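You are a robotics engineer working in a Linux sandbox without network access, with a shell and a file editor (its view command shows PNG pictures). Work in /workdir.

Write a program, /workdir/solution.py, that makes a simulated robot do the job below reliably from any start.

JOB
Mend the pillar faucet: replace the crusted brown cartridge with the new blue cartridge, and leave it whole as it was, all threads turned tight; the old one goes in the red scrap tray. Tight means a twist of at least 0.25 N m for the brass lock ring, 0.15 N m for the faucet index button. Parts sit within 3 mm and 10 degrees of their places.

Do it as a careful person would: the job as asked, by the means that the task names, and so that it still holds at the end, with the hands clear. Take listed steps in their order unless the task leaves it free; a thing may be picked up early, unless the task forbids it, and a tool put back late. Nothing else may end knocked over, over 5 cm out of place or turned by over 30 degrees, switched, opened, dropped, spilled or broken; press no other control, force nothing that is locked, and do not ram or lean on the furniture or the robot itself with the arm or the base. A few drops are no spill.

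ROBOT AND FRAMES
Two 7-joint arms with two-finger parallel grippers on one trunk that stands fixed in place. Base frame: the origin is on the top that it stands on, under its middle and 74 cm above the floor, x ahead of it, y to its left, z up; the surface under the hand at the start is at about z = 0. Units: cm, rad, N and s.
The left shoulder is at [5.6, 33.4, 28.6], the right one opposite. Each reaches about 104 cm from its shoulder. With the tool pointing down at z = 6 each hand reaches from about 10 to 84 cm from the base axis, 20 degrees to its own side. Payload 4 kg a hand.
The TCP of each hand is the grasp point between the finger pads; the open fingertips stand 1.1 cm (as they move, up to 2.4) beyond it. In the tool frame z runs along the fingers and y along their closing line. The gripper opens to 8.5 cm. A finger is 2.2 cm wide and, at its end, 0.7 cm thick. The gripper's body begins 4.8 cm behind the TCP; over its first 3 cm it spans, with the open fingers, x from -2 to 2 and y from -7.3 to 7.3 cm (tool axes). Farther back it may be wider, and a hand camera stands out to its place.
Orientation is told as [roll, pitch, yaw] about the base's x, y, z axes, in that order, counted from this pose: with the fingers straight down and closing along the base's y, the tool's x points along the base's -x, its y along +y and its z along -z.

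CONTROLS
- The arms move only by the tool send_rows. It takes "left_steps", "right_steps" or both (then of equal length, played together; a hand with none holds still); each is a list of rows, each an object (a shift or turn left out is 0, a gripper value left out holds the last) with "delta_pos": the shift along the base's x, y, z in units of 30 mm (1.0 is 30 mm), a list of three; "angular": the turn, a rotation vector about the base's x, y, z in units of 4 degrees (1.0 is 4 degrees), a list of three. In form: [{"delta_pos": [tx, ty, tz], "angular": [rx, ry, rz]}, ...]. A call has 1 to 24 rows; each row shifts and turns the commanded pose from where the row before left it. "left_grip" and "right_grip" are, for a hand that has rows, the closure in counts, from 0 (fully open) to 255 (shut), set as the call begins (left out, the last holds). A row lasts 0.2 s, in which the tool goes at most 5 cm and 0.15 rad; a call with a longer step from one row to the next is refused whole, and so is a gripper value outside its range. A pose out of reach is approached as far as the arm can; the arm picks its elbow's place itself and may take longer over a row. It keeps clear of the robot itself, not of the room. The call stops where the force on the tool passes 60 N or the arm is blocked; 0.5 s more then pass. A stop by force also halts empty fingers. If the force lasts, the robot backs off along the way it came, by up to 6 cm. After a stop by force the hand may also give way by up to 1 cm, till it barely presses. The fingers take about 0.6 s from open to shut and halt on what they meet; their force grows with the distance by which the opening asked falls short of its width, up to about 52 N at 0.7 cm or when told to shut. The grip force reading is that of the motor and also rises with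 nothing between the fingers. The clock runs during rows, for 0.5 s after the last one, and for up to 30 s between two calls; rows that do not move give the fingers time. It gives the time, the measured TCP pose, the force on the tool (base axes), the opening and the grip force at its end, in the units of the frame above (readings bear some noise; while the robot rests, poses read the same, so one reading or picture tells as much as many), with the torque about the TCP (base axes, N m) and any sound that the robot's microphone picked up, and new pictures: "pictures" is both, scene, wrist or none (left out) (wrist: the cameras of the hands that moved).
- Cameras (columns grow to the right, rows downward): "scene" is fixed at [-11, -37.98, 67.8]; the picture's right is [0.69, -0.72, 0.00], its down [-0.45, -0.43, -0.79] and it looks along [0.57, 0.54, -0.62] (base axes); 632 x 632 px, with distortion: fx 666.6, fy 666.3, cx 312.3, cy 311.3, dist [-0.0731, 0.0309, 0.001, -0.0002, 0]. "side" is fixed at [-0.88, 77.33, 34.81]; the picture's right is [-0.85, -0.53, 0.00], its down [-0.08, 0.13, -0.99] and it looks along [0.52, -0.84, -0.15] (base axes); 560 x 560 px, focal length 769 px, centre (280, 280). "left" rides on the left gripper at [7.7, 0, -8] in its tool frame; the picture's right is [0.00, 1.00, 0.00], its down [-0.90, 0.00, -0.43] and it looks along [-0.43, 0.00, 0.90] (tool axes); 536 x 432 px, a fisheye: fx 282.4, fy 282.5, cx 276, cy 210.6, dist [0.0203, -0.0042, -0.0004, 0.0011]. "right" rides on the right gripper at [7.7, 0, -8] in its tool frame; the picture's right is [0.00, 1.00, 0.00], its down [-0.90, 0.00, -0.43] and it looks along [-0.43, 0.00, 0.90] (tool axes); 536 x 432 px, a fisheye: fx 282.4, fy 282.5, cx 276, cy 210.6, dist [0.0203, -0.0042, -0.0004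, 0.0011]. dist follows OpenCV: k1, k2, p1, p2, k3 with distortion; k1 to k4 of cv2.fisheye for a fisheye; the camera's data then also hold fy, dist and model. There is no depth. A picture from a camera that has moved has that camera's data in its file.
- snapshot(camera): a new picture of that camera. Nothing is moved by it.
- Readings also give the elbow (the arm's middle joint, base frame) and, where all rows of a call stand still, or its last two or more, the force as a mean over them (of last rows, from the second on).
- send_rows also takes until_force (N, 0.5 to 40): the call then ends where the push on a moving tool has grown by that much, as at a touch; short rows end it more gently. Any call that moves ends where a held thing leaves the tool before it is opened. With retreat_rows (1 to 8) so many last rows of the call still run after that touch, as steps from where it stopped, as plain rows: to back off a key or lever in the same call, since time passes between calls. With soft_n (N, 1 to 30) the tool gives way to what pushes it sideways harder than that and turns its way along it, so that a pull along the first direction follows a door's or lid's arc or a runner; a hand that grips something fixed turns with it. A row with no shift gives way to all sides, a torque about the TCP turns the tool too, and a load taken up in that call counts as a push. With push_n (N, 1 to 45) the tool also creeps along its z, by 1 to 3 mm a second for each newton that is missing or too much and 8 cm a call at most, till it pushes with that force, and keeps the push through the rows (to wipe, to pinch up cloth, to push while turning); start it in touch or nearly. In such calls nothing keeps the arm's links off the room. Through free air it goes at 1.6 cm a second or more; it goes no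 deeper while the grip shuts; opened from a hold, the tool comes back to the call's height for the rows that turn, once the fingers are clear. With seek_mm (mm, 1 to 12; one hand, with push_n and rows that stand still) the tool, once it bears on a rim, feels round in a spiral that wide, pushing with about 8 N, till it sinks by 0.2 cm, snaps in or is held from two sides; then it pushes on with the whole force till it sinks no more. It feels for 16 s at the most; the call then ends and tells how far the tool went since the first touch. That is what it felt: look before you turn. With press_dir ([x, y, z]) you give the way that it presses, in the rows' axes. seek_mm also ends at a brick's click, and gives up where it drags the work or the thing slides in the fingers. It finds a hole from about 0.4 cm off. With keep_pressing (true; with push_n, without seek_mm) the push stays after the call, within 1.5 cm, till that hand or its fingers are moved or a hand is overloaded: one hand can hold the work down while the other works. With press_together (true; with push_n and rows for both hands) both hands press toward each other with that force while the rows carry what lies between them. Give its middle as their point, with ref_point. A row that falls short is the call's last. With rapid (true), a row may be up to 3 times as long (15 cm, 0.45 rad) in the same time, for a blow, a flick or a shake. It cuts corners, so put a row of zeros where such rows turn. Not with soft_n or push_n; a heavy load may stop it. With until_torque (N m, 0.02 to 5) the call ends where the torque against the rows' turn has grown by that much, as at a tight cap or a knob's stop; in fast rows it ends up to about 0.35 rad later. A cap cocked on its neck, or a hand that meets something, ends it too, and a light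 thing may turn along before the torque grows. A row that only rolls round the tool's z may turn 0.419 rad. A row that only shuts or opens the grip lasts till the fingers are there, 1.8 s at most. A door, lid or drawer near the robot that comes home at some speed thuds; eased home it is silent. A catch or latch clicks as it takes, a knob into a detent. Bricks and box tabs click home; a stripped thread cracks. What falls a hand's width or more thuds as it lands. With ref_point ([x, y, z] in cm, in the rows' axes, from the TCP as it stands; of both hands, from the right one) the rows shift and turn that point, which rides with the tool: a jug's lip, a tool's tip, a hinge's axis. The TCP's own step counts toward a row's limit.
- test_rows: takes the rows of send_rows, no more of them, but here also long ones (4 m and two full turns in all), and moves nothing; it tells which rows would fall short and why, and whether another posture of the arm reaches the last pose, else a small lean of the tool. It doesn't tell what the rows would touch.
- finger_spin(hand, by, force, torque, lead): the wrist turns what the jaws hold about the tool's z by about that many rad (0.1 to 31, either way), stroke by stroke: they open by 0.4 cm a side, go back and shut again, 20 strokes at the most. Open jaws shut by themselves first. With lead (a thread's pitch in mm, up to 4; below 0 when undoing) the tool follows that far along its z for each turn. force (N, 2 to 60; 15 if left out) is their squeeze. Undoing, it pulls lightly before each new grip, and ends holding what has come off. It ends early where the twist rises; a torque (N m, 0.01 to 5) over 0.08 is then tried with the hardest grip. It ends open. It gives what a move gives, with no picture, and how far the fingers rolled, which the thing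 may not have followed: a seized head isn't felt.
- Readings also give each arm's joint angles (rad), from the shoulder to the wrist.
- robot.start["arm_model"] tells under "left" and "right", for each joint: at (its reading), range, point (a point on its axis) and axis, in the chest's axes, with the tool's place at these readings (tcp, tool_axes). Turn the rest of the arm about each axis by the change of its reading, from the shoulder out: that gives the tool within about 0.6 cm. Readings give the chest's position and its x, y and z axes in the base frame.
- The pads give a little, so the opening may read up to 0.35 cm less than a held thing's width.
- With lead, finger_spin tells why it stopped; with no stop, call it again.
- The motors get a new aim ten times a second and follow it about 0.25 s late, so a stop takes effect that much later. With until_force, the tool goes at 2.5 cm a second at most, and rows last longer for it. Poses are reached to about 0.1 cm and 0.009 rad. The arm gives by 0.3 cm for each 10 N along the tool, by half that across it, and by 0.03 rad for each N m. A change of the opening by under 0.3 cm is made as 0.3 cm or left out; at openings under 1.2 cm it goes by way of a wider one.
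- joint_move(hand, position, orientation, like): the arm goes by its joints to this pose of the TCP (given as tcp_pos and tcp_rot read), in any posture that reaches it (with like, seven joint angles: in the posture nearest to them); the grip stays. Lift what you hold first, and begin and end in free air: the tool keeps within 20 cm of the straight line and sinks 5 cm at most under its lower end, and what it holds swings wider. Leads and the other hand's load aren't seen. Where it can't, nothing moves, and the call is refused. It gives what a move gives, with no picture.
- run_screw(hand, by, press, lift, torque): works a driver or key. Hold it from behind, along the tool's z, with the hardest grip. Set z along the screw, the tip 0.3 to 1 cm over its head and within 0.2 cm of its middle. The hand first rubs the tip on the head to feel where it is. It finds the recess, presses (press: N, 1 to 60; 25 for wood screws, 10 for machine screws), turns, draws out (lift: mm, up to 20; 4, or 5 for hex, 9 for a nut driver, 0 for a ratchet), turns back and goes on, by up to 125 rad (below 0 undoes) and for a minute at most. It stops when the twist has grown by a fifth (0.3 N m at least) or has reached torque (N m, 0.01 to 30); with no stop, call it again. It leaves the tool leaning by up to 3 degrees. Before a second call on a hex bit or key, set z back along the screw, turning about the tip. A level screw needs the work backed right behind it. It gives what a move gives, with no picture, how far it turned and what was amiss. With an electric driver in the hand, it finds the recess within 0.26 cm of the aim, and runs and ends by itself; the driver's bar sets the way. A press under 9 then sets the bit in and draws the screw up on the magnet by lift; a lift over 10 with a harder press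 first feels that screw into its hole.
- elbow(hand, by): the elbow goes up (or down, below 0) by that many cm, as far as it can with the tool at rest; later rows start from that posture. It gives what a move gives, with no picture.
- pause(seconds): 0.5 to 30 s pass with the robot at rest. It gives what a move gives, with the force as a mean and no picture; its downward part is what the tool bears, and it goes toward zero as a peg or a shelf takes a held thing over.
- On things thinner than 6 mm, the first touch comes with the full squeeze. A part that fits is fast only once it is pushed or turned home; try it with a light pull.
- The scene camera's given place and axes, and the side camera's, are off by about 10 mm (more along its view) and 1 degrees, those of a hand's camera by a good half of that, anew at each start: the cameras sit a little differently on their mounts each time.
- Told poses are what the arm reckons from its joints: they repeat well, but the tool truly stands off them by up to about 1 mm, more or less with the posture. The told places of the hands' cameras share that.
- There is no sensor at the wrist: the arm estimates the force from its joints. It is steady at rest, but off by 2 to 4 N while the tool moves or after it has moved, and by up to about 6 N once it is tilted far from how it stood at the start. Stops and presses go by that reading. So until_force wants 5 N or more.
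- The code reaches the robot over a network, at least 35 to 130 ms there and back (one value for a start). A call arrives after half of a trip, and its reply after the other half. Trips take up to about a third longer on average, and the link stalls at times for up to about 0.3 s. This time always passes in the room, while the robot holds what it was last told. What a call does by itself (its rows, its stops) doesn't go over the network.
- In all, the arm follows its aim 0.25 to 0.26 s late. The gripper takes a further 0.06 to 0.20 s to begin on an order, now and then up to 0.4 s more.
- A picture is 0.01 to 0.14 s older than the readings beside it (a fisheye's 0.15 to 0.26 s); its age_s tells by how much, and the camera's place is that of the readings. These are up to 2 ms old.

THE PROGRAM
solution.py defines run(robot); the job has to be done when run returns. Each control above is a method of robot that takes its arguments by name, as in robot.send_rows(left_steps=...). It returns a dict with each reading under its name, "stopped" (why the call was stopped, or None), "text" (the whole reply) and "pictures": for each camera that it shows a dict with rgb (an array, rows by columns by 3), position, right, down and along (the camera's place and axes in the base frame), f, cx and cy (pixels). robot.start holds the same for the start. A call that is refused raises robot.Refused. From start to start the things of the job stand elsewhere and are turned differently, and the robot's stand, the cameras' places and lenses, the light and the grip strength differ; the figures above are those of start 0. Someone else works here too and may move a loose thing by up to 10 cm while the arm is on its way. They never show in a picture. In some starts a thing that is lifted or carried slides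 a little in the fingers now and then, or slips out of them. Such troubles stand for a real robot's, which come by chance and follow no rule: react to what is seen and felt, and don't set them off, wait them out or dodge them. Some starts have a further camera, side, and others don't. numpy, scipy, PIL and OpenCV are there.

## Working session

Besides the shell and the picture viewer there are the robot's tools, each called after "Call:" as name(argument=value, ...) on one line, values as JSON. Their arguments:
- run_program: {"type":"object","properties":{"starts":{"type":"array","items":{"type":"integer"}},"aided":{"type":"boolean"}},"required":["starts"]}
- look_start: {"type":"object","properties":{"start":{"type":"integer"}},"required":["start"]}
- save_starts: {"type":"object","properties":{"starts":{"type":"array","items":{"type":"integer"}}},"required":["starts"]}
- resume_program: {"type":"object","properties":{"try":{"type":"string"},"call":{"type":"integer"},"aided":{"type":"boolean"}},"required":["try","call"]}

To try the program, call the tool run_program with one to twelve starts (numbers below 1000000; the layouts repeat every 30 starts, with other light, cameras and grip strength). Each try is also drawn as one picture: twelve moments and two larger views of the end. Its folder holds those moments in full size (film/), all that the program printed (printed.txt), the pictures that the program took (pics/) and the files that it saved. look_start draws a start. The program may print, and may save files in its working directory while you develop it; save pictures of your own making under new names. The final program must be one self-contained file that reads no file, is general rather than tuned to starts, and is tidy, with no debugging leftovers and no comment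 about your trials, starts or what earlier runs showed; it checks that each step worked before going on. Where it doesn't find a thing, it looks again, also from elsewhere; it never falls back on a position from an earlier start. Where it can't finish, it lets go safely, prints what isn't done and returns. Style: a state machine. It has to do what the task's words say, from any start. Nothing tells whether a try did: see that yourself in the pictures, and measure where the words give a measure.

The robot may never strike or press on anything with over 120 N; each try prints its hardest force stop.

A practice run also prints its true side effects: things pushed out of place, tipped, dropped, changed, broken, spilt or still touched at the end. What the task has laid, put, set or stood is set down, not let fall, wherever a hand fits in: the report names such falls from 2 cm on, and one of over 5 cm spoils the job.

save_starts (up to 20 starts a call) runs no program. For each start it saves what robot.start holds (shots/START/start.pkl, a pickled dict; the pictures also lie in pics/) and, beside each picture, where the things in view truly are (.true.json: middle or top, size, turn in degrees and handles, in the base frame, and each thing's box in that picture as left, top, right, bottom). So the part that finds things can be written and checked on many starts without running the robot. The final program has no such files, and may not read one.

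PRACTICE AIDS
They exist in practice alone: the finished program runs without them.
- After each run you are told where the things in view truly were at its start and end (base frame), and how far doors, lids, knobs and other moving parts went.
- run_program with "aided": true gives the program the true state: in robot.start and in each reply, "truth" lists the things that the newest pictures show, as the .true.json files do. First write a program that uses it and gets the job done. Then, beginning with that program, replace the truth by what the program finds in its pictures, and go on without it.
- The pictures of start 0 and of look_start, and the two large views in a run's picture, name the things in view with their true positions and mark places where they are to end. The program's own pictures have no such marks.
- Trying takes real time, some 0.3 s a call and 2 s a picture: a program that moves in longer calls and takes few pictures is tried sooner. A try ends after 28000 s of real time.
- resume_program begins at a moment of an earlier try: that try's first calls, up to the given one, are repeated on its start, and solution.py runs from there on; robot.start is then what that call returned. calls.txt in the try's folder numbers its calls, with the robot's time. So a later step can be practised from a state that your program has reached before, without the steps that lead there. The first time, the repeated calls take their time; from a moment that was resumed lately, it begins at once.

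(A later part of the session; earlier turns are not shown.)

Call:
run_program(starts=[102,103,104,105,106,107,108,109,110,111,112,113])

```text
start 102: the program ran to its end; ended at 907 s after 506 calls; force stops 0; side effects: none; picture: runs/037_start102/film.png
truly, at the start (base frame, cm): pillar faucet on its stone block middle [30.8, 1.3, 5.4], turned -85.0 degrees; new blue cartridge middle [22.7, 17.1, 4.8], turned 137.0 degrees; cross handle middle [31.0, -0.7, 12.8], turned -85.0 degrees; faucet bell shroud middle [31.0, -0.7, 10.3], turned -85.0 degrees; faucet index button middle [31.0, -0.7, 14.4], turned -85.0 degrees; red scrap tray top [31.0, -14.1, 1.2], turned -87.0 degrees; faucet leaflet middle [61.4, 0.7, 13.3], turned -90.0 degrees; grey work board middle [33.6, 3.0, 0.4], turned -87.0 degrees; red scrap tray middle [31.0, -14.1, 2.0], turned -87.0 degrees; left sliding door middle [80.0, 7.0, 29.5], slid to 51.9 (shut 0.0, open 51.9)
truly, at the end (base frame, cm): pillar faucet on its stone block middle [30.8, 1.2, 5.4], turned -86.0 degrees; new blue cartridge middle [31.0, -0.7, 10.7], turned -86.0 degrees; cross handle middle [31.0, -0.8, 12.8], turned -86.0 degrees; faucet bell shroud middle [30.9, -0.8, 10.3], turned -85.0 degrees; faucet index button middle [30.9, -0.8, 14.4], turned -101.0 degrees; crusted brown cartridge middle [30.9, -14.0, 5.2], turned -101.0 degrees; red scrap tray top [31.0, -14.1, 1.2], turned -87.0 degrees; grey work board middle [33.7, 3.1, 0.4], turned -87.0 degrees; red scrap tray middle [31.0, -14.1, 2.0], turned -87.0 degrees; faucet leaflet middle [61.4, 0.7, 13.3], turned -90.0 degrees
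truly, parts that move: left sliding door slides from 0 (shut) to 519 (open) mm: 519 at the start, 519 to 519 on the way, 519 at the end

start 103: the program ran to its end; ended at 884 s after 479 calls; force stops 0; side effects: none; picture: runs/037_start103/film.png
truly, at the start (base frame, cm): pillar faucet on its stone block middle [18.9, -0.8, 5.4], turned -83.0 degrees; new blue cartridge middle [16.7, 12.0, 4.8], turned 38.0 degrees; cross handle middle [19.1, -2.7, 12.8], turned -83.0 degrees; faucet bell shroud middle [19.1, -2.7, 10.3], turned -83.0 degrees; faucet index button middle [19.1, -2.7, 14.4], turned -83.0 degrees; red scrap tray top [21.0, -17.7, 1.2], turned -87.0 degrees; left sliding door middle [70.0, 2.0, 29.5], slid to 51.9 (shut 0.0, open 51.9); faucet leaflet middle [51.1, -9.3, 13.3], turned -91.0 degrees; red scrap tray middle [21.0, -17.7, 2.0], turned -87.0 degrees; grey work board middle [23.7, -0.6, 0.4], turned -87.0 degrees
truly, at the end (base frame, cm): pillar faucet on its stone block middle [18.9, -1.2, 5.4], turned -86.0 degrees; new blue cartridge middle [19.1, -3.2, 10.7], turned -87.0 degrees; cross handle middle [19.1, -3.2, 12.8], turned -87.0 degrees; faucet bell shroud middle [19.1, -3.2, 10.3], turned -85.0 degrees; faucet index button middle [19.1, -3.2, 14.4], turned -86.0 degrees; crusted brown cartridge middle [22.4, -16.4, 5.2], turned -100.0 degrees; red scrap tray top [21.0, -17.8, 1.2], turned -87.0 degrees; grey work board middle [23.7, -0.6, 0.4], turned -87.0 degrees; red scrap tray middle [21.0, -17.8, 2.0], turned -87.0 degrees; faucet leaflet middle [51.1, -9.3, 13.3], turned -91.0 degrees
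truly, parts that move: left sliding door slides from 0 (shut) to 519 (open) mm: 519 at the start, 519 to 519 on the way, 519 at the end

start 104: the program ran to its end; ended at 958 s after 534 calls; force stops 0; side effects: none; picture: runs/037_start104/film.png
truly, at the start (base frame, cm): pillar faucet on its stone block middle [34.6, -6.9, 5.4], turned -90.0 degrees; new blue cartridge middle [25.8, 15.4, 4.8], turned 132.0 degrees; cross handle middle [34.6, -8.9, 12.8], turned -90.0 degrees; faucet bell shroud middle [34.6, -8.9, 10.3], turned -90.0 degrees; faucet index button middle [34.6, -8.9, 14.4], turned -90.0 degrees; red scrap tray top [28.5, -22.1, 1.2], turned -94.0 degrees; faucet leaflet middle [61.9, -7.8, 13.3], turned -91.0 degrees; left sliding door middle [80.0, 2.0, 29.5], slid to 51.9 (shut 0.0, open 51.9); red scrap tray middle [28.5, -22.1, 2.0], turned -94.0 degrees; grey work board middle [33.0, -5.4, 0.4], turned -94.0 degrees
truly, at the end (base frame, cm): pillar faucet on its stone block middle [34.9, -6.8, 5.4], turned -89.0 degrees; new blue cartridge middle [34.9, -8.8, 10.7], turned -90.0 degrees; cross handle middle [35.0, -8.8, 12.8], turned -90.0 degrees; faucet bell shroud middle [34.9, -8.8, 10.3], turned -84.0 degrees; faucet index button middle [34.9, -8.8, 14.4], turned -90.0 degrees; crusted brown cartridge middle [30.2, -21.0, 5.2], turned -105.0 degrees; red scrap tray top [28.6, -22.0, 1.2], turned -94.0 degrees; grey work board middle [33.2, -5.3, 0.4], turned -94.0 degrees; red scrap tray middle [28.6, -22.0, 2.0], turned -94.0 degrees; faucet leaflet middle [61.9, -7.8, 13.3], turned -91.0 degrees
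truly, parts that move: left sliding door slides from 0 (shut) to 519 (open) mm: 519 at the start, 519 to 519 on the way, 519 at the end

start 105: the program ran to its end; ended at 876 s after 492 calls; force stops 1, the hardest at 60 N; side effects: none; picture: runs/037_start105/film.png
truly, at the start (base frame, cm): pillar faucet on its stone block middle [20.9, -1.8, 5.4], turned -99.0 degrees; new blue cartridge middle [18.0, 12.6, 4.8], turned 110.0 degrees; cross handle middle [20.6, -3.7, 12.8], turned -99.0 degrees; faucet bell shroud middle [20.6, -3.7, 10.3], turned -99.0 degrees; faucet index button middle [20.6, -3.7, 14.4], turned -99.0 degrees; crusted brown cartridge middle [20.6, -3.7, 10.7], turned -99.0 degrees; red scrap tray top [20.8, -17.4, 1.2], turned -89.0 degrees; left sliding door middle [70.0, 2.0, 29.5], slid to 51.9 (shut 0.0, open 51.9); faucet leaflet middle [50.9, -5.2, 13.3], turned -92.0 degrees; red scrap tray middle [20.8, -17.4, 2.0], turned -89.0 degrees
truly, at the end (base frame, cm): pillar faucet on its stone block middle [20.7, -2.0, 5.4], turned -100.0 degrees; new blue cartridge middle [20.3, -3.9, 10.7], turned -100.0 degrees; cross handle middle [20.3, -3.9, 12.8], turned -100.0 degrees; faucet bell shroud middle [20.4, -4.0, 10.3], turned -99.0 degrees; faucet index button middle [20.4, -4.0, 14.4], turned -102.0 degrees; crusted brown cartridge middle [22.0, -15.7, 5.2], turned -114.0 degrees; red scrap tray top [20.8, -17.3, 1.2], turned -89.0 degrees; grey work board middle [24.0, -0.3, 0.4], turned -89.0 degrees; red scrap tray middle [20.8, -17.3, 2.0], turned -89.0 degrees; faucet leaflet middle [50.9, -5.2, 13.3], turned -92.0 degrees
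truly, parts that move: left sliding door slides from 0 (shut) to 519 (open) mm: 519 at the start, 519 to 519 on the way, 519 at the end

start 106: the program ran to its end; ended at 962 s after 549 calls; force stops 0; side effects: none; picture: runs/037_start106/film.png
truly, at the start (base frame, cm): pillar faucet on its stone block middle [29.3, 12.5, 5.4], turned -91.0 degrees; new blue cartridge middle [23.1, 31.3, 4.8], turned 24.0 degrees; cross handle middle [29.3, 10.5, 12.8], turned -91.0 degrees; faucet bell shroud middle [29.3, 10.5, 10.3], turned -91.0 degrees; faucet index button middle [29.3, 10.5, 14.4], turned -91.0 degrees; red scrap tray top [28.2, -3.2, 1.2], turned -94.0 degrees; red scrap tray middle [28.2, -3.2, 2.0], turned -94.0 degrees; grey work board middle [33.0, 13.4, 0.4], turned -94.0 degrees; left sliding door middle [80.0, 22.0, 29.5], slid to 51.9 (shut 0.0, open 51.9); faucet leaflet middle [61.4, 12.8, 13.3], turned -89.0 degrees
truly, at the end (base frame, cm): pillar faucet on its stone block middle [29.6, 12.7, 5.4], turned -91.0 degrees; new blue cartridge middle [29.6, 10.7, 10.7], turned -92.0 degrees; cross handle middle [29.6, 10.7, 12.8], turned -92.0 degrees; faucet bell shroud middle [29.5, 10.7, 10.3], turned -90.0 degrees; faucet index button middle [29.5, 10.7, 14.4], turned -95.0 degrees; crusted brown cartridge middle [28.3, -2.9, 5.2], turned -106.0 degrees; red scrap tray top [28.3, -3.1, 1.2], turned -94.0 degrees; grey work board middle [33.1, 13.6, 0.4], turned -94.0 degrees; red scrap tray middle [28.3, -3.1, 2.0], turned -94.0 degrees; faucet leaflet middle [61.4, 12.8, 13.3], turned -89.0 degrees
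truly, parts that move: left sliding door slides from 0 (shut) to 519 (open) mm: 519 at the start, 519 to 519 on the way, 519 at the end

start 107: the program ran to its end; ended at 814 s after 458 calls; force stops 0; side effects: none; picture: runs/037_start107/film.png
truly, at the start (base frame, cm): pillar faucet on its stone block middle [35.0, 3.7, 5.4], turned -84.0 degrees; new blue cartridge middle [25.8, 21.6, 4.8], turned -31.0 degrees; cross handle middle [35.2, 1.7, 12.8], turned -84.0 degrees; faucet bell shroud middle [35.2, 1.7, 10.3], turned -84.0 degrees; faucet index button middle [35.2, 1.7, 14.4], turned -84.0 degrees; red scrap tray top [26.4, -12.2, 1.2], turned -97.0 degrees; faucet leaflet middle [59.9, 11.0, 13.3], turned -90.0 degrees; left sliding door middle [80.0, 17.0, 29.5], slid to 51.9 (shut 0.0, open 51.9); grey work board middle [32.0, 4.2, 0.4], turned -97.0 degrees; red scrap tray middle [26.4, -12.2, 2.0], turned -97.0 degrees
truly, at the end (base frame, cm): pillar faucet on its stone block middle [35.0, 3.6, 5.4], turned -85.0 degrees; new blue cartridge middle [35.2, 1.6, 10.7], turned -85.0 degrees; cross handle middle [35.2, 1.6, 12.8], turned -85.0 degrees; faucet bell shroud middle [35.2, 1.7, 10.3], turned -88.0 degrees; faucet index button middle [35.2, 1.7, 14.4], turned -81.0 degrees; crusted brown cartridge middle [26.4, -12.3, 5.2], turned -101.0 degrees; red scrap tray top [26.4, -12.2, 1.2], turned -97.0 degrees; grey work board middle [32.0, 4.2, 0.4], turned -97.0 degrees; red scrap tray middle [26.4, -12.2, 2.0], turned -97.0 degrees; faucet leaflet middle [59.9, 11.0, 13.3], turned -90.0 degrees
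truly, parts that move: left sliding door slides from 0 (shut) to 519 (open) mm: 519 at the start, 519 to 519 on the way, 519 at the end

start 108: the program ran to its end; ended at 917 s after 535 calls; force stops 0; side effects: none; picture: runs/037_start108/film.png
truly, at the start (base frame, cm): pillar faucet on its stone block middle [31.4, 8.3, 5.4], turned -81.0 degrees; new blue cartridge middle [26.5, 31.2, 4.8], turned 10.0 degrees; cross handle middle [31.7, 6.3, 12.8], turned -81.0 degrees; faucet bell shroud middle [31.7, 6.3, 10.3], turned -81.0 degrees; faucet index button middle [31.7, 6.3, 14.4], turned -81.0 degrees; red scrap tray top [28.9, -8.4, 1.2], turned -93.0 degrees; faucet leaflet middle [60.6, 15.2, 13.3], turned -94.0 degrees; red scrap tray middle [28.9, -8.4, 2.0], turned -93.0 degrees; grey work board middle [33.2, 8.4, 0.4], turned -93.0 degrees; left sliding door middle [80.0, 17.0, 29.5], slid to 51.9 (shut 0.0, open 51.9)
truly, at the end (base frame, cm): pillar faucet on its stone block middle [31.5, 8.3, 5.4], turned -82.0 degrees; new blue cartridge middle [31.8, 6.3, 10.7], turned -83.0 degrees; cross handle middle [31.9, 6.3, 12.8], turned -84.0 degrees; faucet bell shroud middle [31.8, 6.3, 10.3], turned -82.0 degrees; faucet index button middle [31.8, 6.3, 14.4], turned -102.0 degrees; crusted brown cartridge middle [28.8, -8.3, 5.2], turned -98.0 degrees; red scrap tray top [29.0, -8.4, 1.2], turned -93.0 degrees; grey work board middle [33.2, 8.4, 0.4], turned -93.0 degrees; red scrap tray middle [29.0, -8.4, 2.0], turned -93.0 degrees; faucet leaflet middle [60.6, 15.2, 13.3], turned -94.0 degrees
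truly, parts that move: left sliding door slides from 0 (shut) to 519 (open) mm: 519 at the start, 519 to 519 on the way, 519 at the end

start 109: the program ran to its end; ended at 1208 s after 682 calls; force stops 0; side effects: none; picture: runs/037_start109/film.png
truly, at the start (base frame, cm): pillar faucet on its stone block middle [23.2, 8.8, 5.4], turned -89.0 degrees; new blue cartridge middle [31.2, 30.3, 4.8], turned 24.0 degrees; cross handle middle [23.2, 6.8, 12.8], turned -89.0 degrees; faucet bell shroud middle [23.2, 6.8, 10.3], turned -89.0 degrees; faucet index button middle [23.2, 6.8, 14.4], turned -89.0 degrees; red scrap tray top [23.5, -8.4, 1.2], turned -94.0 degrees; red scrap tray middle [23.5, -8.4, 2.0], turned -94.0 degrees; faucet leaflet middle [55.9, 6.9, 13.3], turned -91.0 degrees; grey work board middle [28.1, 8.3, 0.4], turned -94.0 degrees; left sliding door middle [75.0, 12.0, 29.5], slid to 51.9 (shut 0.0, open 51.9)
truly, at the end (base frame, cm): pillar faucet on its stone block middle [23.2, 8.9, 5.4], turned -89.0 degrees; new blue cartridge middle [23.3, 6.9, 10.7], turned -89.0 degrees; cross handle middle [23.3, 6.9, 12.8], turned -89.0 degrees; faucet bell shroud middle [23.2, 6.9, 10.3], turned -47.0 degrees; faucet index button middle [23.2, 6.9, 14.4], turned -95.0 degrees; crusted brown cartridge middle [23.5, -8.2, 5.2], turned -104.0 degrees; red scrap tray top [23.5, -8.3, 1.2], turned -94.0 degrees; grey work board middle [28.1, 8.4, 0.4], turned -94.0 degrees; red scrap tray middle [23.5, -8.3, 2.0], turned -94.0 degrees; faucet leaflet middle [55.9, 6.9, 13.3], turned -91.0 degrees
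truly, parts that move: left sliding door slides from 0 (shut) to 519 (open) mm: 519 at the start, 519 to 519 on the way, 519 at the end

start 110: the program ran to its end; ended at 910 s after 508 calls; force stops 0; side effects: none; picture: runs/037_start110/film.png
truly, at the start (base frame, cm): pillar faucet on its stone block middle [28.1, 9.8, 5.4], turned -68.0 degrees; new blue cartridge middle [16.3, 10.2, 4.8], turned -96.0 degrees; cross handle middle [28.8, 7.9, 12.8], turned -68.0 degrees; faucet bell shroud middle [28.8, 7.9, 10.3], turned -68.0 degrees; faucet index button middle [28.8, 7.9, 14.4], turned -68.0 degrees; red scrap tray top [25.1, -7.8, 1.2], turned -86.0 degrees; faucet leaflet middle [55.0, 20.7, 13.3], turned -91.0 degrees; left sliding door middle [75.0, 22.0, 29.5], slid to 51.9 (shut 0.0, open 51.9); red scrap tray middle [25.1, -7.8, 2.0], turned -86.0 degrees; grey work board middle [27.3, 9.4, 0.4], turned -86.0 degrees
truly, at the end (base frame, cm): pillar faucet on its stone block middle [28.1, 9.8, 5.4], turned -68.0 degrees; new blue cartridge middle [28.9, 8.0, 10.7], turned -67.0 degrees; cross handle middle [28.9, 8.0, 12.8], turned -68.0 degrees; faucet bell shroud middle [28.9, 7.9, 10.3], turned -68.0 degrees; faucet index button middle [28.9, 7.9, 14.4], turned -67.0 degrees; crusted brown cartridge middle [25.2, -7.7, 5.2], turned -83.0 degrees; red scrap tray top [25.2, -7.7, 1.2], turned -86.0 degrees; grey work board middle [27.4, 9.5, 0.4], turned -86.0 degrees; red scrap tray middle [25.2, -7.7, 2.0], turned -86.0 degrees; faucet leaflet middle [55.0, 20.7, 13.3], turned -91.0 degrees
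truly, parts that move: left sliding door slides from 0 (shut) to 519 (open) mm: 519 at the start, 519 to 519 on the way, 519 at the end

start 111: the program ran to its end; ended at 928 s after 494 calls; force stops 0; side effects: none; picture: runs/037_start111/film.png
truly, at the start (base frame, cm): pillar faucet on its stone block middle [27.5, 9.0, 5.4], turned -110.0 degrees; new blue cartridge middle [15.7, 19.7, 4.8], turned 165.0 degrees; cross handle middle [26.8, 7.2, 12.8], turned -110.0 degrees; faucet bell shroud middle [26.8, 7.2, 10.3], turned -110.0 degrees; faucet index button middle [26.8, 7.2, 14.4], turned -110.0 degrees; red scrap tray top [24.4, -7.2, 1.2], turned -90.0 degrees; left sliding door middle [75.0, 12.0, 29.5], slid to 51.9 (shut 0.0, open 51.9); faucet leaflet middle [55.6, 2.3, 13.3], turned -94.0 degrees; red scrap tray middle [24.4, -7.2, 2.0], turned -90.0 degrees; grey work board middle [28.0, 9.7, 0.4], turned -90.0 degrees
truly, at the end (base frame, cm): pillar faucet on its stone block middle [27.5, 9.0, 5.4], turned -111.0 degrees; new blue cartridge middle [26.8, 7.1, 10.7], turned -111.0 degrees; cross handle middle [26.8, 7.1, 12.8], turned -111.0 degrees; faucet bell shroud middle [26.8, 7.1, 10.3], turned -111.0 degrees; faucet index button middle [26.8, 7.1, 14.4], turned -103.0 degrees; crusted brown cartridge middle [24.4, -7.2, 5.2], turned -126.0 degrees; red scrap tray top [24.4, -7.2, 1.2], turned -90.0 degrees; grey work board middle [28.0, 9.8, 0.4], turned -90.0 degrees; red scrap tray middle [24.4, -7.2, 2.0], turned -90.0 degrees; faucet leaflet middle [55.6, 2.3, 13.3], turned -94.0 degrees
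truly, parts that move: left sliding door slides from 0 (shut) to 519 (open) mm: 519 at the start, 519 to 519 on the way, 519 at the end

start 112: the program ran to its end; ended at 886 s after 487 calls; force stops 0; side effects: none; picture: runs/037_start112/film.png
truly, at the start (base frame, cm): pillar faucet on its stone block middle [26.4, 1.2, 5.4], turned -97.0 degrees; new blue cartridge middle [25.3, 17.7, 4.8], turned -12.0 degrees; cross handle middle [26.2, -0.7, 12.8], turned -97.0 degrees; faucet bell shroud middle [26.2, -0.7, 10.3], turned -97.0 degrees; faucet index button middle [26.2, -0.7, 14.4], turned -97.0 degrees; red scrap tray top [23.9, -18.1, 1.2], turned -91.0 degrees; faucet leaflet middle [55.0, -2.5, 13.3], turned -94.0 degrees; grey work board middle [27.6, -1.1, 0.4], turned -91.0 degrees; left sliding door middle [75.0, 2.0, 29.5], slid to 51.9 (shut 0.0, open 51.9); red scrap tray middle [23.9, -18.1, 2.0], turned -91.0 degrees
truly, at the end (base frame, cm): pillar faucet on its stone block middle [26.4, 1.0, 5.4], turned -98.0 degrees; new blue cartridge middle [26.1, -1.0, 10.7], turned -99.0 degrees; cross handle middle [26.1, -1.0, 12.8], turned -98.0 degrees; faucet bell shroud middle [26.1, -1.0, 10.3], turned -97.0 degrees; faucet index button middle [26.1, -1.0, 14.4], turned -100.0 degrees; crusted brown cartridge middle [25.4, -16.9, 5.2], turned -110.0 degrees; red scrap tray top [23.8, -18.1, 1.2], turned -91.0 degrees; grey work board middle [27.6, -1.2, 0.4], turned -91.0 degrees; red scrap tray middle [23.8, -18.1, 2.0], turned -91.0 degrees; faucet leaflet middle [55.0, -2.5, 13.3], turned -94.0 degrees
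truly, parts that move: left sliding door slides from 0 (shut) to 519 (open) mm: 519 at the start, 519 to 519 on the way, 519 at the end

start 113: the program ran to its end; ended at 1138 s after 653 calls; force stops 0; side effects: none; picture: runs/037_start113/film.png
truly, at the start (base frame, cm): pillar faucet on its stone block middle [32.3, 7.3, 5.4], turned -89.0 degrees; new blue cartridge middle [21.1, 22.4, 4.8], turned -101.0 degrees; cross handle middle [32.3, 5.3, 12.8], turned -89.0 degrees; faucet bell shroud middle [32.3, 5.3, 10.3], turned -89.0 degrees; faucet index button middle [32.3, 5.3, 14.4], turned -89.0 degrees; red scrap tray top [29.4, -8.5, 1.2], turned -91.0 degrees; faucet leaflet middle [59.4, 6.2, 13.3], turned -91.0 degrees; grey work board middle [33.2, 8.4, 0.4], turned -91.0 degrees; red scrap tray middle [29.4, -8.5, 2.0], turned -91.0 degrees; left sliding door middle [80.0, 17.0, 29.5], slid to 51.9 (shut 0.0, open 51.9)
truly, at the end (base frame, cm): pillar faucet on its stone block middle [32.2, 7.2, 5.4], turned -90.0 degrees; new blue cartridge middle [32.3, 5.2, 10.7], turned -91.0 degrees; cross handle middle [32.3, 5.2, 12.8], turned -92.0 degrees; faucet bell shroud middle [32.2, 5.2, 10.3], turned -91.0 degrees; faucet index button middle [32.2, 5.2, 14.4], turned -96.0 degrees; crusted brown cartridge middle [29.3, -8.4, 5.2], turned -105.0 degrees; red scrap tray top [29.4, -8.5, 1.2], turned -91.0 degrees; grey work board middle [33.3, 8.5, 0.4], turned -91.0 degrees; red scrap tray middle [29.4, -8.5, 2.0], turned -91.0 degrees; faucet leaflet middle [59.4, 6.2, 13.3], turned -91.0 degrees
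truly, parts that move: left sliding door slides from 0 (shut) to 519 (open) mm: 519 at the start, 519 to 519 on the way, 519 at the end
```

```bash
cd /workdir; cp solution.py dev/final_037.py; ls runs/037_start105; wc -c runs/037_*/printed.txt | tail -13; head -12 runs/037_start105/calls.txt | cut -c1-260; grep -n -i "force on the tool passed\|60 N\|blocked" runs/037_*/calls.txt | cut -c1-260; echo; grep -n -i "left the tool\|thud" runs/037_*/calls.txt | cut -c1-220
```

```text
calls.txt
film
film.png
pics
printed.txt
solution.py
0 runs/037_start102/printed.txt
0 runs/037_start103/printed.txt
0 runs/037_start104/printed.txt
0 runs/037_start105/printed.txt
0 runs/037_start106/printed.txt
0 runs/037_start107/printed.txt
0 runs/037_start108/printed.txt
0 runs/037_start109/printed.txt
0 runs/037_start110/printed.txt
0 runs/037_start111/printed.txt
0 runs/037_start112/printed.txt
0 runs/037_start113/printed.txt
0 total
1 0.8 s send_rows
2 6.2 s send_rows
3 11.2 s joint_move
4 11.9 s send_rows
5 12.7 s send_rows
6 13.8 s send_rows
7 13.9 s snapshot
8 16.4 s send_rows
9 17.6 s send_rows
10 17.7 s snapshot
11 19.5 s send_rows
12 20.6 s send_rows
```

```bash
cd /workdir && cmp solution.py dev/final_037.py && echo same && ls runs | tail -15 && ls runs/037_start105 && ls runs/037_start105/film && wc -l runs/037_start105/calls.txt && ls runs/037_start105/pics | head
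```

```text
same
036_start97
036_start98
036_start99
037_start102
037_start103
037_start104
037_start105
037_start106
037_start107
037_start108
037_start109
037_start110
037_start111
037_start112
037_start113
calls.txt
film
film.png
pics
printed.txt
solution.py
00_0s.png
01_36s.png
02_73s.png
03_98s.png
04_142s.png
05_209s.png
06_292s.png
07_406s.png
08_560s.png
09_657s.png
10_769s.png
11_876s.png
492 runs/037_start105/calls.txt
000_left.json
000_left.png
000_right.json
000_right.png
000_scene.json
000_scene.png
000_side.json
000_side.png
009_right.json
009_right.png
```

```bash
cd /workdir && sed -n 1,520p solution.py
```

```text
"""Replaces the cartridge of a pillar faucet.

The right arm and its hand camera do the work. The left arm holds the faucet down against a pull,
and helps to stand up a part that has fallen over.
Units are cm, rad, N and N m in the base frame. A hand works with its fingers down;
"yaw" is its turn about the vertical, at which the camera sits on the side yaw + pi.
"""
import math
from dataclasses import dataclass, replace
from enum import Enum, auto
from itertools import chain, product

import cv2
import numpy as np
from scipy.optimize import least_squares
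from scipy.spatial.transform import Rotation


@dataclass(frozen=True)
class Part:
    label: str
    radius: float       # of its outline
    height: float
    seat: float         # height of its foot in the whole faucet
    hold: float         # TCP over its foot while it is held
    width: float        # between the fingers while it is held
    opening: float      # of the fingers on their way to it
    face: float         # height over its foot of the face on which the fingertips feel and press it
    straddle: float     # opening of the fingers for that
    pitch: float = 0.0  # of its thread
    twist: float = 0.0  # to which it is tightened


PARTS = {
    'button': Part('index button', 1.3, 1.4, 13.7, 2.7, 2.55, 4.4, 1.4, 1.4, pitch=0.15, twist=0.27),
    'handle': Part('cross handle', 2.9, 1.8, 11.9, 2.55, 3.81, 6.5, 1.8, 1.4),
    'shroud': Part('bell shroud', 2.55, 3.0, 8.8, 2.35, 5.05, 6.8, 3.0, 2.4),
    'ring': Part('lock ring', 2.25, 1.8, 9.0, 2.45, 4.37, 6.0, 1.8, 2.8, pitch=0.2, twist=0.5),
    'old': Part('old cartridge', 1.65, 7.9, 6.8, 6.1, 2.1, 4.0, 5.0, 1.4),
    'new': Part('new cartridge', 1.65, 7.9, 6.8, 7.5, 0.88, 3.0, 5.0, 1.4),
}
CARTRIDGES = ('old', 'new')
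BY_COLLAR = PARTS['old']
BY_BODY = replace(BY_COLLAR, hold=2.7, width=3.15, opening=4.8)    # a lying cartridge
BODY_RADIUS, BODY_MIDDLE, COLLAR_MIDDLE = 1.5, 1.75, 4.25
THREAD_TURNS = 4
STUD_TOP, NECK_TOP, SPOUT_TOP = 14.7, 10.0, 7.5
BOARD_TOP, BOARD_HALF = 0.8, (26.5, 13.5)
BLOCK_TOP, BLOCK_HALF, BLOCK_SHIFT = 2.8, (8.5, 6.2), 2.0
TRAY_FLOOR, TRAY_RIM, TRAY_HALF = 1.2, 3.2, (5.0, 6.5)
TRAVEL_HEIGHT = 19.5


class Trouble(Exception):
    """A step did not go as it should."""


class Dropped(Trouble):
    """The held part has left the fingers."""


class Barred(Trouble):
    """The hand cannot take the pose that has this place and yaw."""

    def __init__(self, why, xy, yaw):
        super().__init__(why)
        self.place = np.array(xy[:2]), yaw


def wrap(angle, period=2 * math.pi):
    return (angle + period / 2) % period - period / 2


def heading(angle):
    return np.array([math.cos(angle), math.sin(angle)])


def bearing(vector):
    return np.arctan2(vector[..., 1], vector[..., 0])


def distance(a, b):
    """Level distance between places."""
    return np.linalg.norm(np.asarray(a)[..., :2] - np.asarray(b)[..., :2], axis=-1)


def turned(points, angle):
    """Points (x, y) turned about the origin."""
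    return np.asarray(points) @ np.array([heading(angle), heading(angle + math.pi / 2)])


def at(xy, z):
    return np.array([xy[0], xy[1], z], float)


# ---------------------------------------------------------------------------- arm

TOOL_DOWN = np.diag([-1.0, 1.0, -1.0])
UP = np.array([0.0, 0.0, 1.0])
LEFT = np.array([0.0, 1.0, 0.0])
STILL = (np.zeros(3), np.zeros(3))
UPRIGHT = np.zeros(3)
SHOULDERS = {'right': np.array([6.0, -33.0, 28.6]), 'left': np.array([6.0, 33.0, 28.6])}
SHOULDER_TO_WRIST, WRIST_TO_TCP, TCP_TO_TIPS = 71.5, 31.0, 2.36
LEAST_REACH, MOST_REACH = 27.0, 67.0
FINGER_HALF_WIDTH = 1.1
YAW_RANGE = 2.5


def tool_axes(yaw, lean=UPRIGHT):
    """Axes of a tool that is turned by yaw and then tipped by the rotation vector lean."""
    return (Rotation.from_rotvec(lean) * Rotation.from_euler('z', yaw)).as_matrix() @ TOOL_DOWN


def turn_between(axes_from, axes_to):
    return Rotation.from_matrix(axes_to @ axes_from.T).as_rotvec()


def free_yaw(xy):
    """The yaw at which the right arm's last joint is in the middle of its range."""
    return bearing(np.asarray(xy)[..., :2] - SHOULDERS['right'][:2]) - math.pi


def within_range(xy, yaws):
    """Those of the yaws that the right hand can take at this place, as it counts them."""
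    middle = free_yaw(xy)
    return [middle + wrap(yaw - middle) for yaw in yaws if abs(wrap(yaw - middle)) < YAW_RANGE]


def tipped(yaw, angle):
    """The lean that tips a hand about its closing line, away from its camera."""
    return angle * at(heading(yaw + math.pi / 2), 0.0)


def lean_to_reach(xy):
    """The right hand stands upright, unless the place is so far that its wrist has to stay nearer."""
    shoulder = SHOULDERS['right']
    for angle in np.arange(0.0, 0.6, 0.1):
        if math.hypot(distance(xy, shoulder) - WRIST_TO_TCP * math.sin(angle),
                      TRAVEL_HEIGHT + WRIST_TO_TCP * math.cos(angle) - shoulder[2]) < SHOULDER_TO_WRIST:
            return tipped(free_yaw(xy), angle)
    raise Trouble('a place is out of reach')


class Arm:
    """One arm. Rows count from the commanded pose, so it keeps track of that: aim and aim_axes."""

    def __init__(self, robot, hand):
        self.robot, self.hand, self.reply = robot, hand, robot.start
        self.sounds = ''
        self.held_width = None
        self.yaw, self.lean = 0.0, UPRIGHT
        self.aim_at_measured()

    def read(self, name):
        return np.array(self.reply[f'{self.hand}_{name}'], float)

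    @property
    def pos(self):
        return self.read('tcp_pos')

    @property
    def axes(self):
        return Rotation.from_euler('xyz', self.read('tcp_rot')).as_matrix() @ TOOL_DOWN

    @property
    def width(self):
        return float(self.read('gripper_width'))

    @property
    def holding(self):
        return self.held_width is not None

    @property
    def push(self):
        """Force with which the tool presses down."""
        return self.read('contact_force')[2]

    @property
    def twist(self):
        """Torque with which the tool turns clockwise, seen from above."""
        return self.read('ft_torque')[2]

    def aim_at_measured(self, roll=0.0):
        """Takes over the measured pose; roll is about how far the last joint has turned meanwhile."""
        self.aim, self.aim_axes = self.pos, self.axes
        axis = np.cross(UP, -self.aim_axes[:, 2])
        sine = np.linalg.norm(axis)
        lean = axis * math.atan2(sine, -self.aim_axes[2, 2]) / max(sine, 1e-9)
        if np.linalg.norm(lean - self.lean) > 0.03:
            self.lean = lean if np.linalg.norm(lean) > 0.03 else UPRIGHT
        level = Rotation.from_rotvec(-self.lean).as_matrix() @ self.aim_axes
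        self.yaw += roll + wrap(bearing(-level[:2, 0]) - self.yaw - roll)

    def call(self, control, **arguments):
        """Runs a control; true if the arm got where it was sent."""
        last_joint = self.read('joint angles')[6]
        try:
            self.reply = getattr(self.robot, control)(**arguments)
        except self.robot.Refused as refusal:
            raise Trouble(f'a move was refused: {refusal}') from None
        text, stopped = self.reply['text'], self.reply['stopped'] or ''
        self.sounds += ' '.join(line for line in text.split('\n') if line.startswith('heard'))
        lost = self.holding and ('left the tool' in stopped or self.width < self.held_width - 0.45)
        short = bool(stopped) or (control == 'send_rows' and 'out of reach' in text)
        if lost or (short and "on the row's line" not in stopped):
            self.aim_at_measured(self.read('joint angles')[6] - last_joint)
        if lost:
            self.held_width = None
            raise Dropped('the part slipped out of the fingers')
        return not short

    def play(self, rows, opening=None, **options):
        """Plays rows of (shift, turn); true if all of them ran to their end."""
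        if opening is not None:
            options[f'{self.hand}_grip'] = int(round(np.clip(255 - opening / 8.5 * 252, 0, 255)))
            self.held_width = None
        for first in range(0, len(rows), 24):
            some = rows[first:first + 24]
            options[f'{self.hand}_steps'] = [{'delta_pos': (shift / 3).tolist(), 'angular': (turn / math.radians(4)).tolist()}
                                             for shift, turn in some]
            if not self.call('send_rows', **options):
                if "on the row's line" in (self.reply['stopped'] or ''):
                    along = some[0][0] / (np.linalg.norm(some[0][0]) + 1e-9)
                    self.aim = self.aim + along * np.dot(self.pos - self.aim, along)
                    if np.linalg.norm(turn_between(self.axes, self.aim_axes)) > 0.012:
                        self.aim_axes = self.axes
                return False
            for shift, turn in some:
                self.aim = self.aim + shift
                self.aim_axes = Rotation.from_rotvec(turn).as_matrix() @ self.aim_axes
        return True

    def move(self, target=None, yaw=None, lean=None, step=4.0, rest=0, **options):
        """Goes in a straight line; what is left out stays as it is commanded. True if it got there."""
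        target = self.aim if target is None else np.asarray(target, float)
        yaw = self.yaw if yaw is None else yaw
        lean = self.lean if lean is None else lean
        for _ in range(3):
            if self.play(self.rows_to(target, yaw, lean, step) + [STILL] * rest, **options):
                self.yaw, self.lean = yaw, lean
                return True
            if 'left the tool' not in (self.reply['stopped'] or ''):
                break
        return False

    def rows_to(self, target, yaw, lean, step):
        shift, roll = target - self.aim, yaw - self.yaw
        tip = np.linalg.norm(lean - self.lean) + np.linalg.norm(turn_between(self.aim_axes, tool_axes(self.yaw, self.lean)))
        only_roll = np.linalg.norm(shift[:2]) + tip + np.linalg.norm(lean) < 1e-6 and abs(shift[2]) < 0.035 * abs(roll)
        most_turn = 0.41 if only_roll else 0.14
        count = max(1, math.ceil(np.linalg.norm(shift) / step - 1e-6), math.ceil((abs(roll) + tip) / most_turn))
        poses = [self.aim_axes] + [tool_axes(self.yaw + roll * k / count, self.lean + (lean - self.lean) * k / count)
                                   for k in range(1, count + 1)]
        return [(shift / count, turn_between(a, b)) for a, b in zip(poses, poses[1:])]

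    def rise(self, by, **options):
        return self.move(self.aim + by * UP, **options)

    def withdraw(self):
        """Backs out along the fingers; an upright hand goes up to where it is over everything."""
        way = 9.0 if np.any(self.lean) else max(30.0 - self.aim[2], 0.0)
        self.move(self.aim - way * self.aim_axes[:, 2], step=1.5)

    def rest(self):
        self.play([STILL] * 3)

    def set_fingers(self, opening):
        self.play([STILL], opening)

    def seize(self, part, tolerance=0.3):
        self.set_fingers(0.0)
        if abs(self.width - part.width) > tolerance:
            raise Trouble('the fingers did not close on the part')
        self.held_width = self.width

    def touch_down(self, lowest, force=6.0, step=0.2):
        """Goes down until it touches; false if nothing was met above the height lowest."""
        return not self.move(at(self.aim, lowest), step=step, until_force=force)

    def settle(self, target):
        """Takes out what is left between the measured pose and the commanded one; the aim then counts as the target."""
        for _ in range(2):
            miss = target - self.pos
            askew = np.linalg.norm(turn_between(self.axes, self.aim_axes)) > 0.007
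            if np.linalg.norm(miss[:2]) < 0.08 and abs(miss[2]) < 0.15 and not askew:
                break
            if askew:
                self.aim_axes = self.axes
            self.move(self.aim + miss * (0.7 if np.linalg.norm(miss) < 0.25 else 1.0), rest=1)
        if np.linalg.norm(target - self.pos) > 0.35:
            raise Barred('the hand does not get to its place', target, self.yaw)
        self.aim = np.array(target)

    def reach(self, target, yaw=None, lean=None, **options):
        """Goes to a pose through free air and ends with the elbow up."""
        yaw = self.yaw if yaw is None else yaw
        lean = self.lean if lean is None else lean
        shoulder = SHOULDERS[self.hand]
        for _ in range(4):
            arrived = self.move(target, yaw, lean, **options)
            if not arrived and self.reply['stopped']:
                raise Barred(self.reply['stopped'], target, yaw)
            side = heading(bearing(self.pos - WRIST_TO_TCP * self.axes[:, 2] - shoulder) + math.pi / 2)
            if abs(np.dot((self.read('elbow') - shoulder)[:2], side)) > 8.0:
                self.call('elbow', hand=self.hand, by=40)
                self.aim = self.pos
            if arrived:
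                return
        raise Barred('a place is out of reach', target, yaw)

    def take_posture(self, target, yaw, joints):
        self.call('joint_move', hand=self.hand, position=list(target), orientation=[0.0, 0.0, yaw], like=list(joints))
        self.yaw = yaw
        self.aim_at_measured()


# ---------------------------------------------------------------------------- room to work

ALL_YAWS = np.arange(12) * math.pi / 6
FINE_YAWS = np.arange(24) * math.pi / 12
ROBOT_POSTS = [((0.0, 0.0), 7.0), (SHOULDERS['left'], 8.0), (SHOULDERS['right'], 8.0)]
BACKDROP = [(5.0, 1.5), (12.0, 4.0), (math.inf, 8.0)]   # leaflet and towel rail: height, distance behind the board
HOLDING_SPOT, HOLDING_LEAN, HOLDING_WAY = (6.5, 4.5), 0.47, 7.0     # of the left fingertips on the block


@dataclass
class Pose:
    xy: np.ndarray
    yaw: float = 0.0

    def place(self, points):
        return self.xy + turned(points, self.yaw)

    def local(self, points):
        return turned(np.asarray(points) - self.xy, -self.yaw)


def box_distance(points, half):
    """Signed distance of points from a rectangle round the origin."""
    over = np.abs(points) - half
    return np.linalg.norm(np.maximum(over, 0), axis=-1) + np.minimum(over.max(axis=-1), 0)


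def hand_shape(opening):
    """The hand as upright cylinders: (toward the camera, sideways, lower end over the fingertips, radius)."""
    shape = [(7.7, 0.0, 7.9, 2.8), (0.0, 0.0, 9.9, 4.5), (4.5, 0.0, 10.4, 2.5), (0.0, 0.0, 33.0, 5.0)]
    for side in (-1, 1):
        shape += [(along, side * (opening / 2 + 0.5), 0.0, 0.75) for along in (-0.55, 0.55)]
        shape += [(0.0, side * (opening / 2 + 1.4), 3.6, 1.5),
                  (0.0, side * (opening / 4 + 3.3), 6.4, 2.0), (0.0, side * 2.0, 6.9, 2.0)]
    return np.array(shape)


class Bench:
    """Where things were last seen. The faucet's yaw is that of its spout, the board's that of its length."""

    def __init__(self):
        self.board = self.faucet = self.tray = None
        self.loose = {}
        self.mounted = []   # parts on the faucet, but for the one in turn
        self.barred = []    # poses that the hand could not take

    def off_block(self, points):
        return box_distance(self.faucet.local(points) - (BLOCK_SHIFT, 0.0), BLOCK_HALF)

    def floor(self, xy):
        """Height of the surface on which a thing at this place stands."""
        if self.off_block(xy) < 0:
            return BLOCK_TOP
        if self.tray and box_distance(self.tray.local(xy), TRAY_HALF) < 0:
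            return TRAY_FLOOR
        return BOARD_TOP if box_distance(self.board.local(xy), BOARD_HALF) < 0 else 0.0

    def gaps(self, points, without=None):
        """For each obstacle, its top and the distance of the points from it."""
        from_pillar = distance(points, self.faucet.xy)
        found = [(PARTS[name].seat + PARTS[name].height, from_pillar - (0.7 if name in CARTRIDGES else PARTS[name].radius))
                 for name in self.mounted]
        found += [(NECK_TOP, from_pillar - 2.8),
                  (SPOUT_TOP, box_distance(self.faucet.local(points) - (5.0, 0.0), (5.0, 1.2))),
                  (BLOCK_TOP, self.off_block(points))]
        found += [(top, self.board.local(points)[..., 1] + BOARD_HALF[1] + behind) for top, behind in BACKDROP]
        found += [(math.inf, distance(points, place) - radius) for place, radius in ROBOT_POSTS]
        if self.tray:
            found.append((TRAY_RIM, np.abs(box_distance(self.tray.local(points), TRAY_HALF))))
        return found + [(self.floor(pose.xy) + PARTS[name].height, distance(points, pose.xy) - PARTS[name].radius)
                        for name, pose in self.loose.items() if name != without]

    def clearance(self, xy, height, yaw, opening, without=None, lean=UPRIGHT):
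        """Least gap between the hand and the things while its TCP comes down to this height."""
        shape = hand_shape(opening)
        ends = (Rotation.from_rotvec(lean) * Rotation.from_euler('z', yaw + math.pi)).apply(shape[:, :3])
        gaps = [np.where(height - TCP_TO_TIPS + ends[:, 2] < top + 0.3, gap - shape[:, 3], np.inf).min(axis=-1)
                for top, gap in self.gaps(np.asarray(xy)[..., None, :] + ends[:, :2], without)]
        return np.min(gaps + [distance(xy, pose.xy) - 3.0 for pose in self.barred if abs(wrap(yaw - pose.yaw)) < 0.5], axis=0)

    def way_is_clear(self, start, end):
        """Whether the hand can go straight from one pose to the other at the height of travel."""
        way = zip(np.linspace(start.xy, end.xy, 21)[1:-1], np.linspace(start.yaw, end.yaw, 21)[1:-1])
        return all(self.clearance(xy, TRAVEL_HEIGHT, yaw, 6.0) > -0.5 for xy, yaw in way)

    def best_yaw(self, xy, height, options, opening, without=None):
        """Of the options, a yaw that leaves the hand room and has the camera toward the robot if it can."""
        return max(within_range(xy, options),
                   key=lambda yaw: min(self.clearance(xy, height, yaw, opening, without), 2.0) - 0.2 * abs(yaw + 0.5))

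    def best_lean(self, xy, height, opening, without):
        """Yaw and lean for a narrow place. The hand tips toward its camera where that gives it room."""
        options = [(yaw, tipped(yaw, -angle)) for angle in (0.0, 0.25, 0.45) for yaw in within_range(xy, FINE_YAWS)]
        return max(options, key=lambda option: min(self.clearance(xy, height, option[0], opening, without, option[1]), 1.5)
                   - 1.2 * np.linalg.norm(option[1]) - 0.05 * abs(option[0] + 0.5))

    def holding_pose(self):
        """Place of the left fingertips on the block, on either side of the spout, and yaw and lean of that hand."""
        options = []
        for side, aside in product((-1, 1), np.arange(-0.45, 1.3, 0.15)):
            yaw = self.faucet.yaw + math.pi - aside
            lean = tipped(yaw, -HOLDING_LEAN)
            along = tool_axes(yaw, lean)[:, 2]
            tips = at(self.faucet.place(np.multiply(HOLDING_SPOT, (1, side))) + heading(yaw), BLOCK_TOP + 1.0)
            room = min(min(self.clearance(place[:2], place[2] + TCP_TO_TIPS, yaw, 0.0, lean=lean),
                           (np.linalg.norm(place - (TCP_TO_TIPS + WRIST_TO_TCP) * along - SHOULDERS['left']) - LEAST_REACH) / 3)
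                       for place in (tips, tips - HOLDING_WAY * along))
            options.append((min(room, 1.0) - 0.1 * abs(aside - 0.5), tips, yaw, lean))
        return max(options, key=lambda option: option[0])[1:]

    def open_yaws(self, xy, height, opening, without=None):
        """The yaws, in fine steps, at which the hand has room over this place."""
        return [yaw for yaw in within_range(xy, FINE_YAWS) if self.clearance(xy, height, yaw, opening, without) > 0.5]

    def vantage(self, xy):
        """The nearest place toward the board's middle over which the hand can turn freely."""
        places = np.linspace(xy, self.board.xy, 20)
        return next((place for place in places if LEAST_REACH < distance(place, SHOULDERS['right']) < MOST_REACH - 1.0
                     and len(self.open_yaws(place, TRAVEL_HEIGHT, 6.8)) >= 12), places[-1])

    def spot_scores(self, spots, name, yaws, lean=UPRIGHT, hand='right', slack=0.0):
        """How good each spot is for the part to stand on and be taken from again; -inf where it can't."""
        part = PARTS[name]
        off_tray = box_distance(self.tray.local(spots), TRAY_HALF)
        room = np.min([off_tray, *(gap for _, gap in self.gaps(spots, name))], axis=0) - part.radius
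        gap = np.max([np.where((hand == 'left') | (np.abs(wrap(yaw - free_yaw(spots))) < YAW_RANGE),
                               self.clearance(spots, BOARD_TOP + part.hold, yaw, part.opening, name, lean), -np.inf)
                      for yaw in yaws], axis=0)
        if name == 'new':
            room_to_look = np.minimum(distance(spots, SHOULDERS['left']), 22.0)
        else:
            room_to_look = np.minimum(distance(spots, self.loose['new'].xy), 10.0) if 'new' in self.loose else 0.0
        wrists = spots - WRIST_TO_TCP * tool_axes(0.0, lean)[:2, 2]
        reaches = [distance(wrists, SHOULDERS[hand]), distance(spots, SHOULDERS['right'])]
        near, far = np.min(reaches, axis=0), np.max(reaches, axis=0)
        score = (np.minimum(room, 3.2) + np.minimum(gap, 1.8) + 0.5 * room_to_look
                 - 2.0 * np.maximum(far - MOST_REACH + 2.0, 0) - 0.02 * distance(spots, self.faucet.xy))
        return np.where((room > 0.7 - slack) & (gap > 0.5 - slack) & (near > LEAST_REACH) & (far < MOST_REACH), score, -np.inf)

    def tray_spot(self):
        """The tray's middle, or a little beyond it where the arm would have to fold too far."""
        outward = self.tray.xy - SHOULDERS['right'][:2]
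        return self.tray.xy + np.clip(LEAST_REACH - np.linalg.norm(outward), 0.0, 2.0) * heading(bearing(outward))

    def free_spot(self, name, yaws, lean=UPRIGHT, hand='right'):
        spots = self.board.place(np.stack(np.meshgrid(np.arange(-22.5, 23), np.arange(-9.5, 10)), axis=-1).reshape(-1, 2))
        scores = self.spot_scores(spots, name, yaws, lean, hand)
        if scores.max() == -np.inf:
            raise Trouble('there is no free place on the board')
        return spots[np.argmax(scores)]


# ---------------------------------------------------------------------------- pictures

@dataclass
class Outline:
    """Edge points of a level shape, with unit steps from its strong to its weak side in the channel."""
    points: np.ndarray
    steps: np.ndarray
    channel: str = 'light'  # empty: any change of colour
    wall: float = 0.0   # depth of the wall under it, whose foot is the edge where it faces the camera

    def __add__(self, other):
        return Outline(np.vstack([self.points, other.points]), np.vstack([self.steps, other.steps]), self.channel)

    def __neg__(self):
        return Outline(self.points, -self.steps, self.channel)

    def at(self, pose, z, camera):
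        """The points and steps in the base frame."""
        points, steps = pose.place(self.points), turned(self.steps, pose.yaw)
        facing = np.sum((camera[:2] - points) * steps, axis=1, keepdims=True) > 0
        return np.hstack([points, z - self.wall * facing]), np.hstack([steps, 0.0 * facing])


def circle(radius, count=48, **how):
    steps = np.array([heading(2 * math.pi * k / count) for k in range(count)])
    return Outline(radius * steps, steps, **how)


def rectangle(half, corner, spacing, middle=(0.0, 0.0), **how):
    points, steps = [], []
    for side in range(4):
        out, along = heading(side * math.pi / 2), heading((side + 1) * math.pi / 2)
        length = half[(side + 1) % 2] - corner
        for place in np.linspace(-length, length, round(2 * length / spacing) + 1):
            points.append(middle + half[side % 2] * out + place * along)
            steps.append(out)
    return Outline(np.array(points), np.array(steps), **how)


def grid(middle, cells, cell):
    span = np.arange(-cells, cells + 1) * cell
    return middle + np.stack(np.meshgrid(span, span, indexing='ij'), axis=-1)


def sample(image, pixels):
    """The image's values at these (column, row) places; NaN beyond its border."""
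    flat = np.asarray(pixels, np.float32).reshape(-1, pixels.shape[-2], 2)
    return cv2.remap(image, flat, None, cv2.INTER_LINEAR, borderValue=math.nan).reshape(pixels.shape[:-1])


class View:
```

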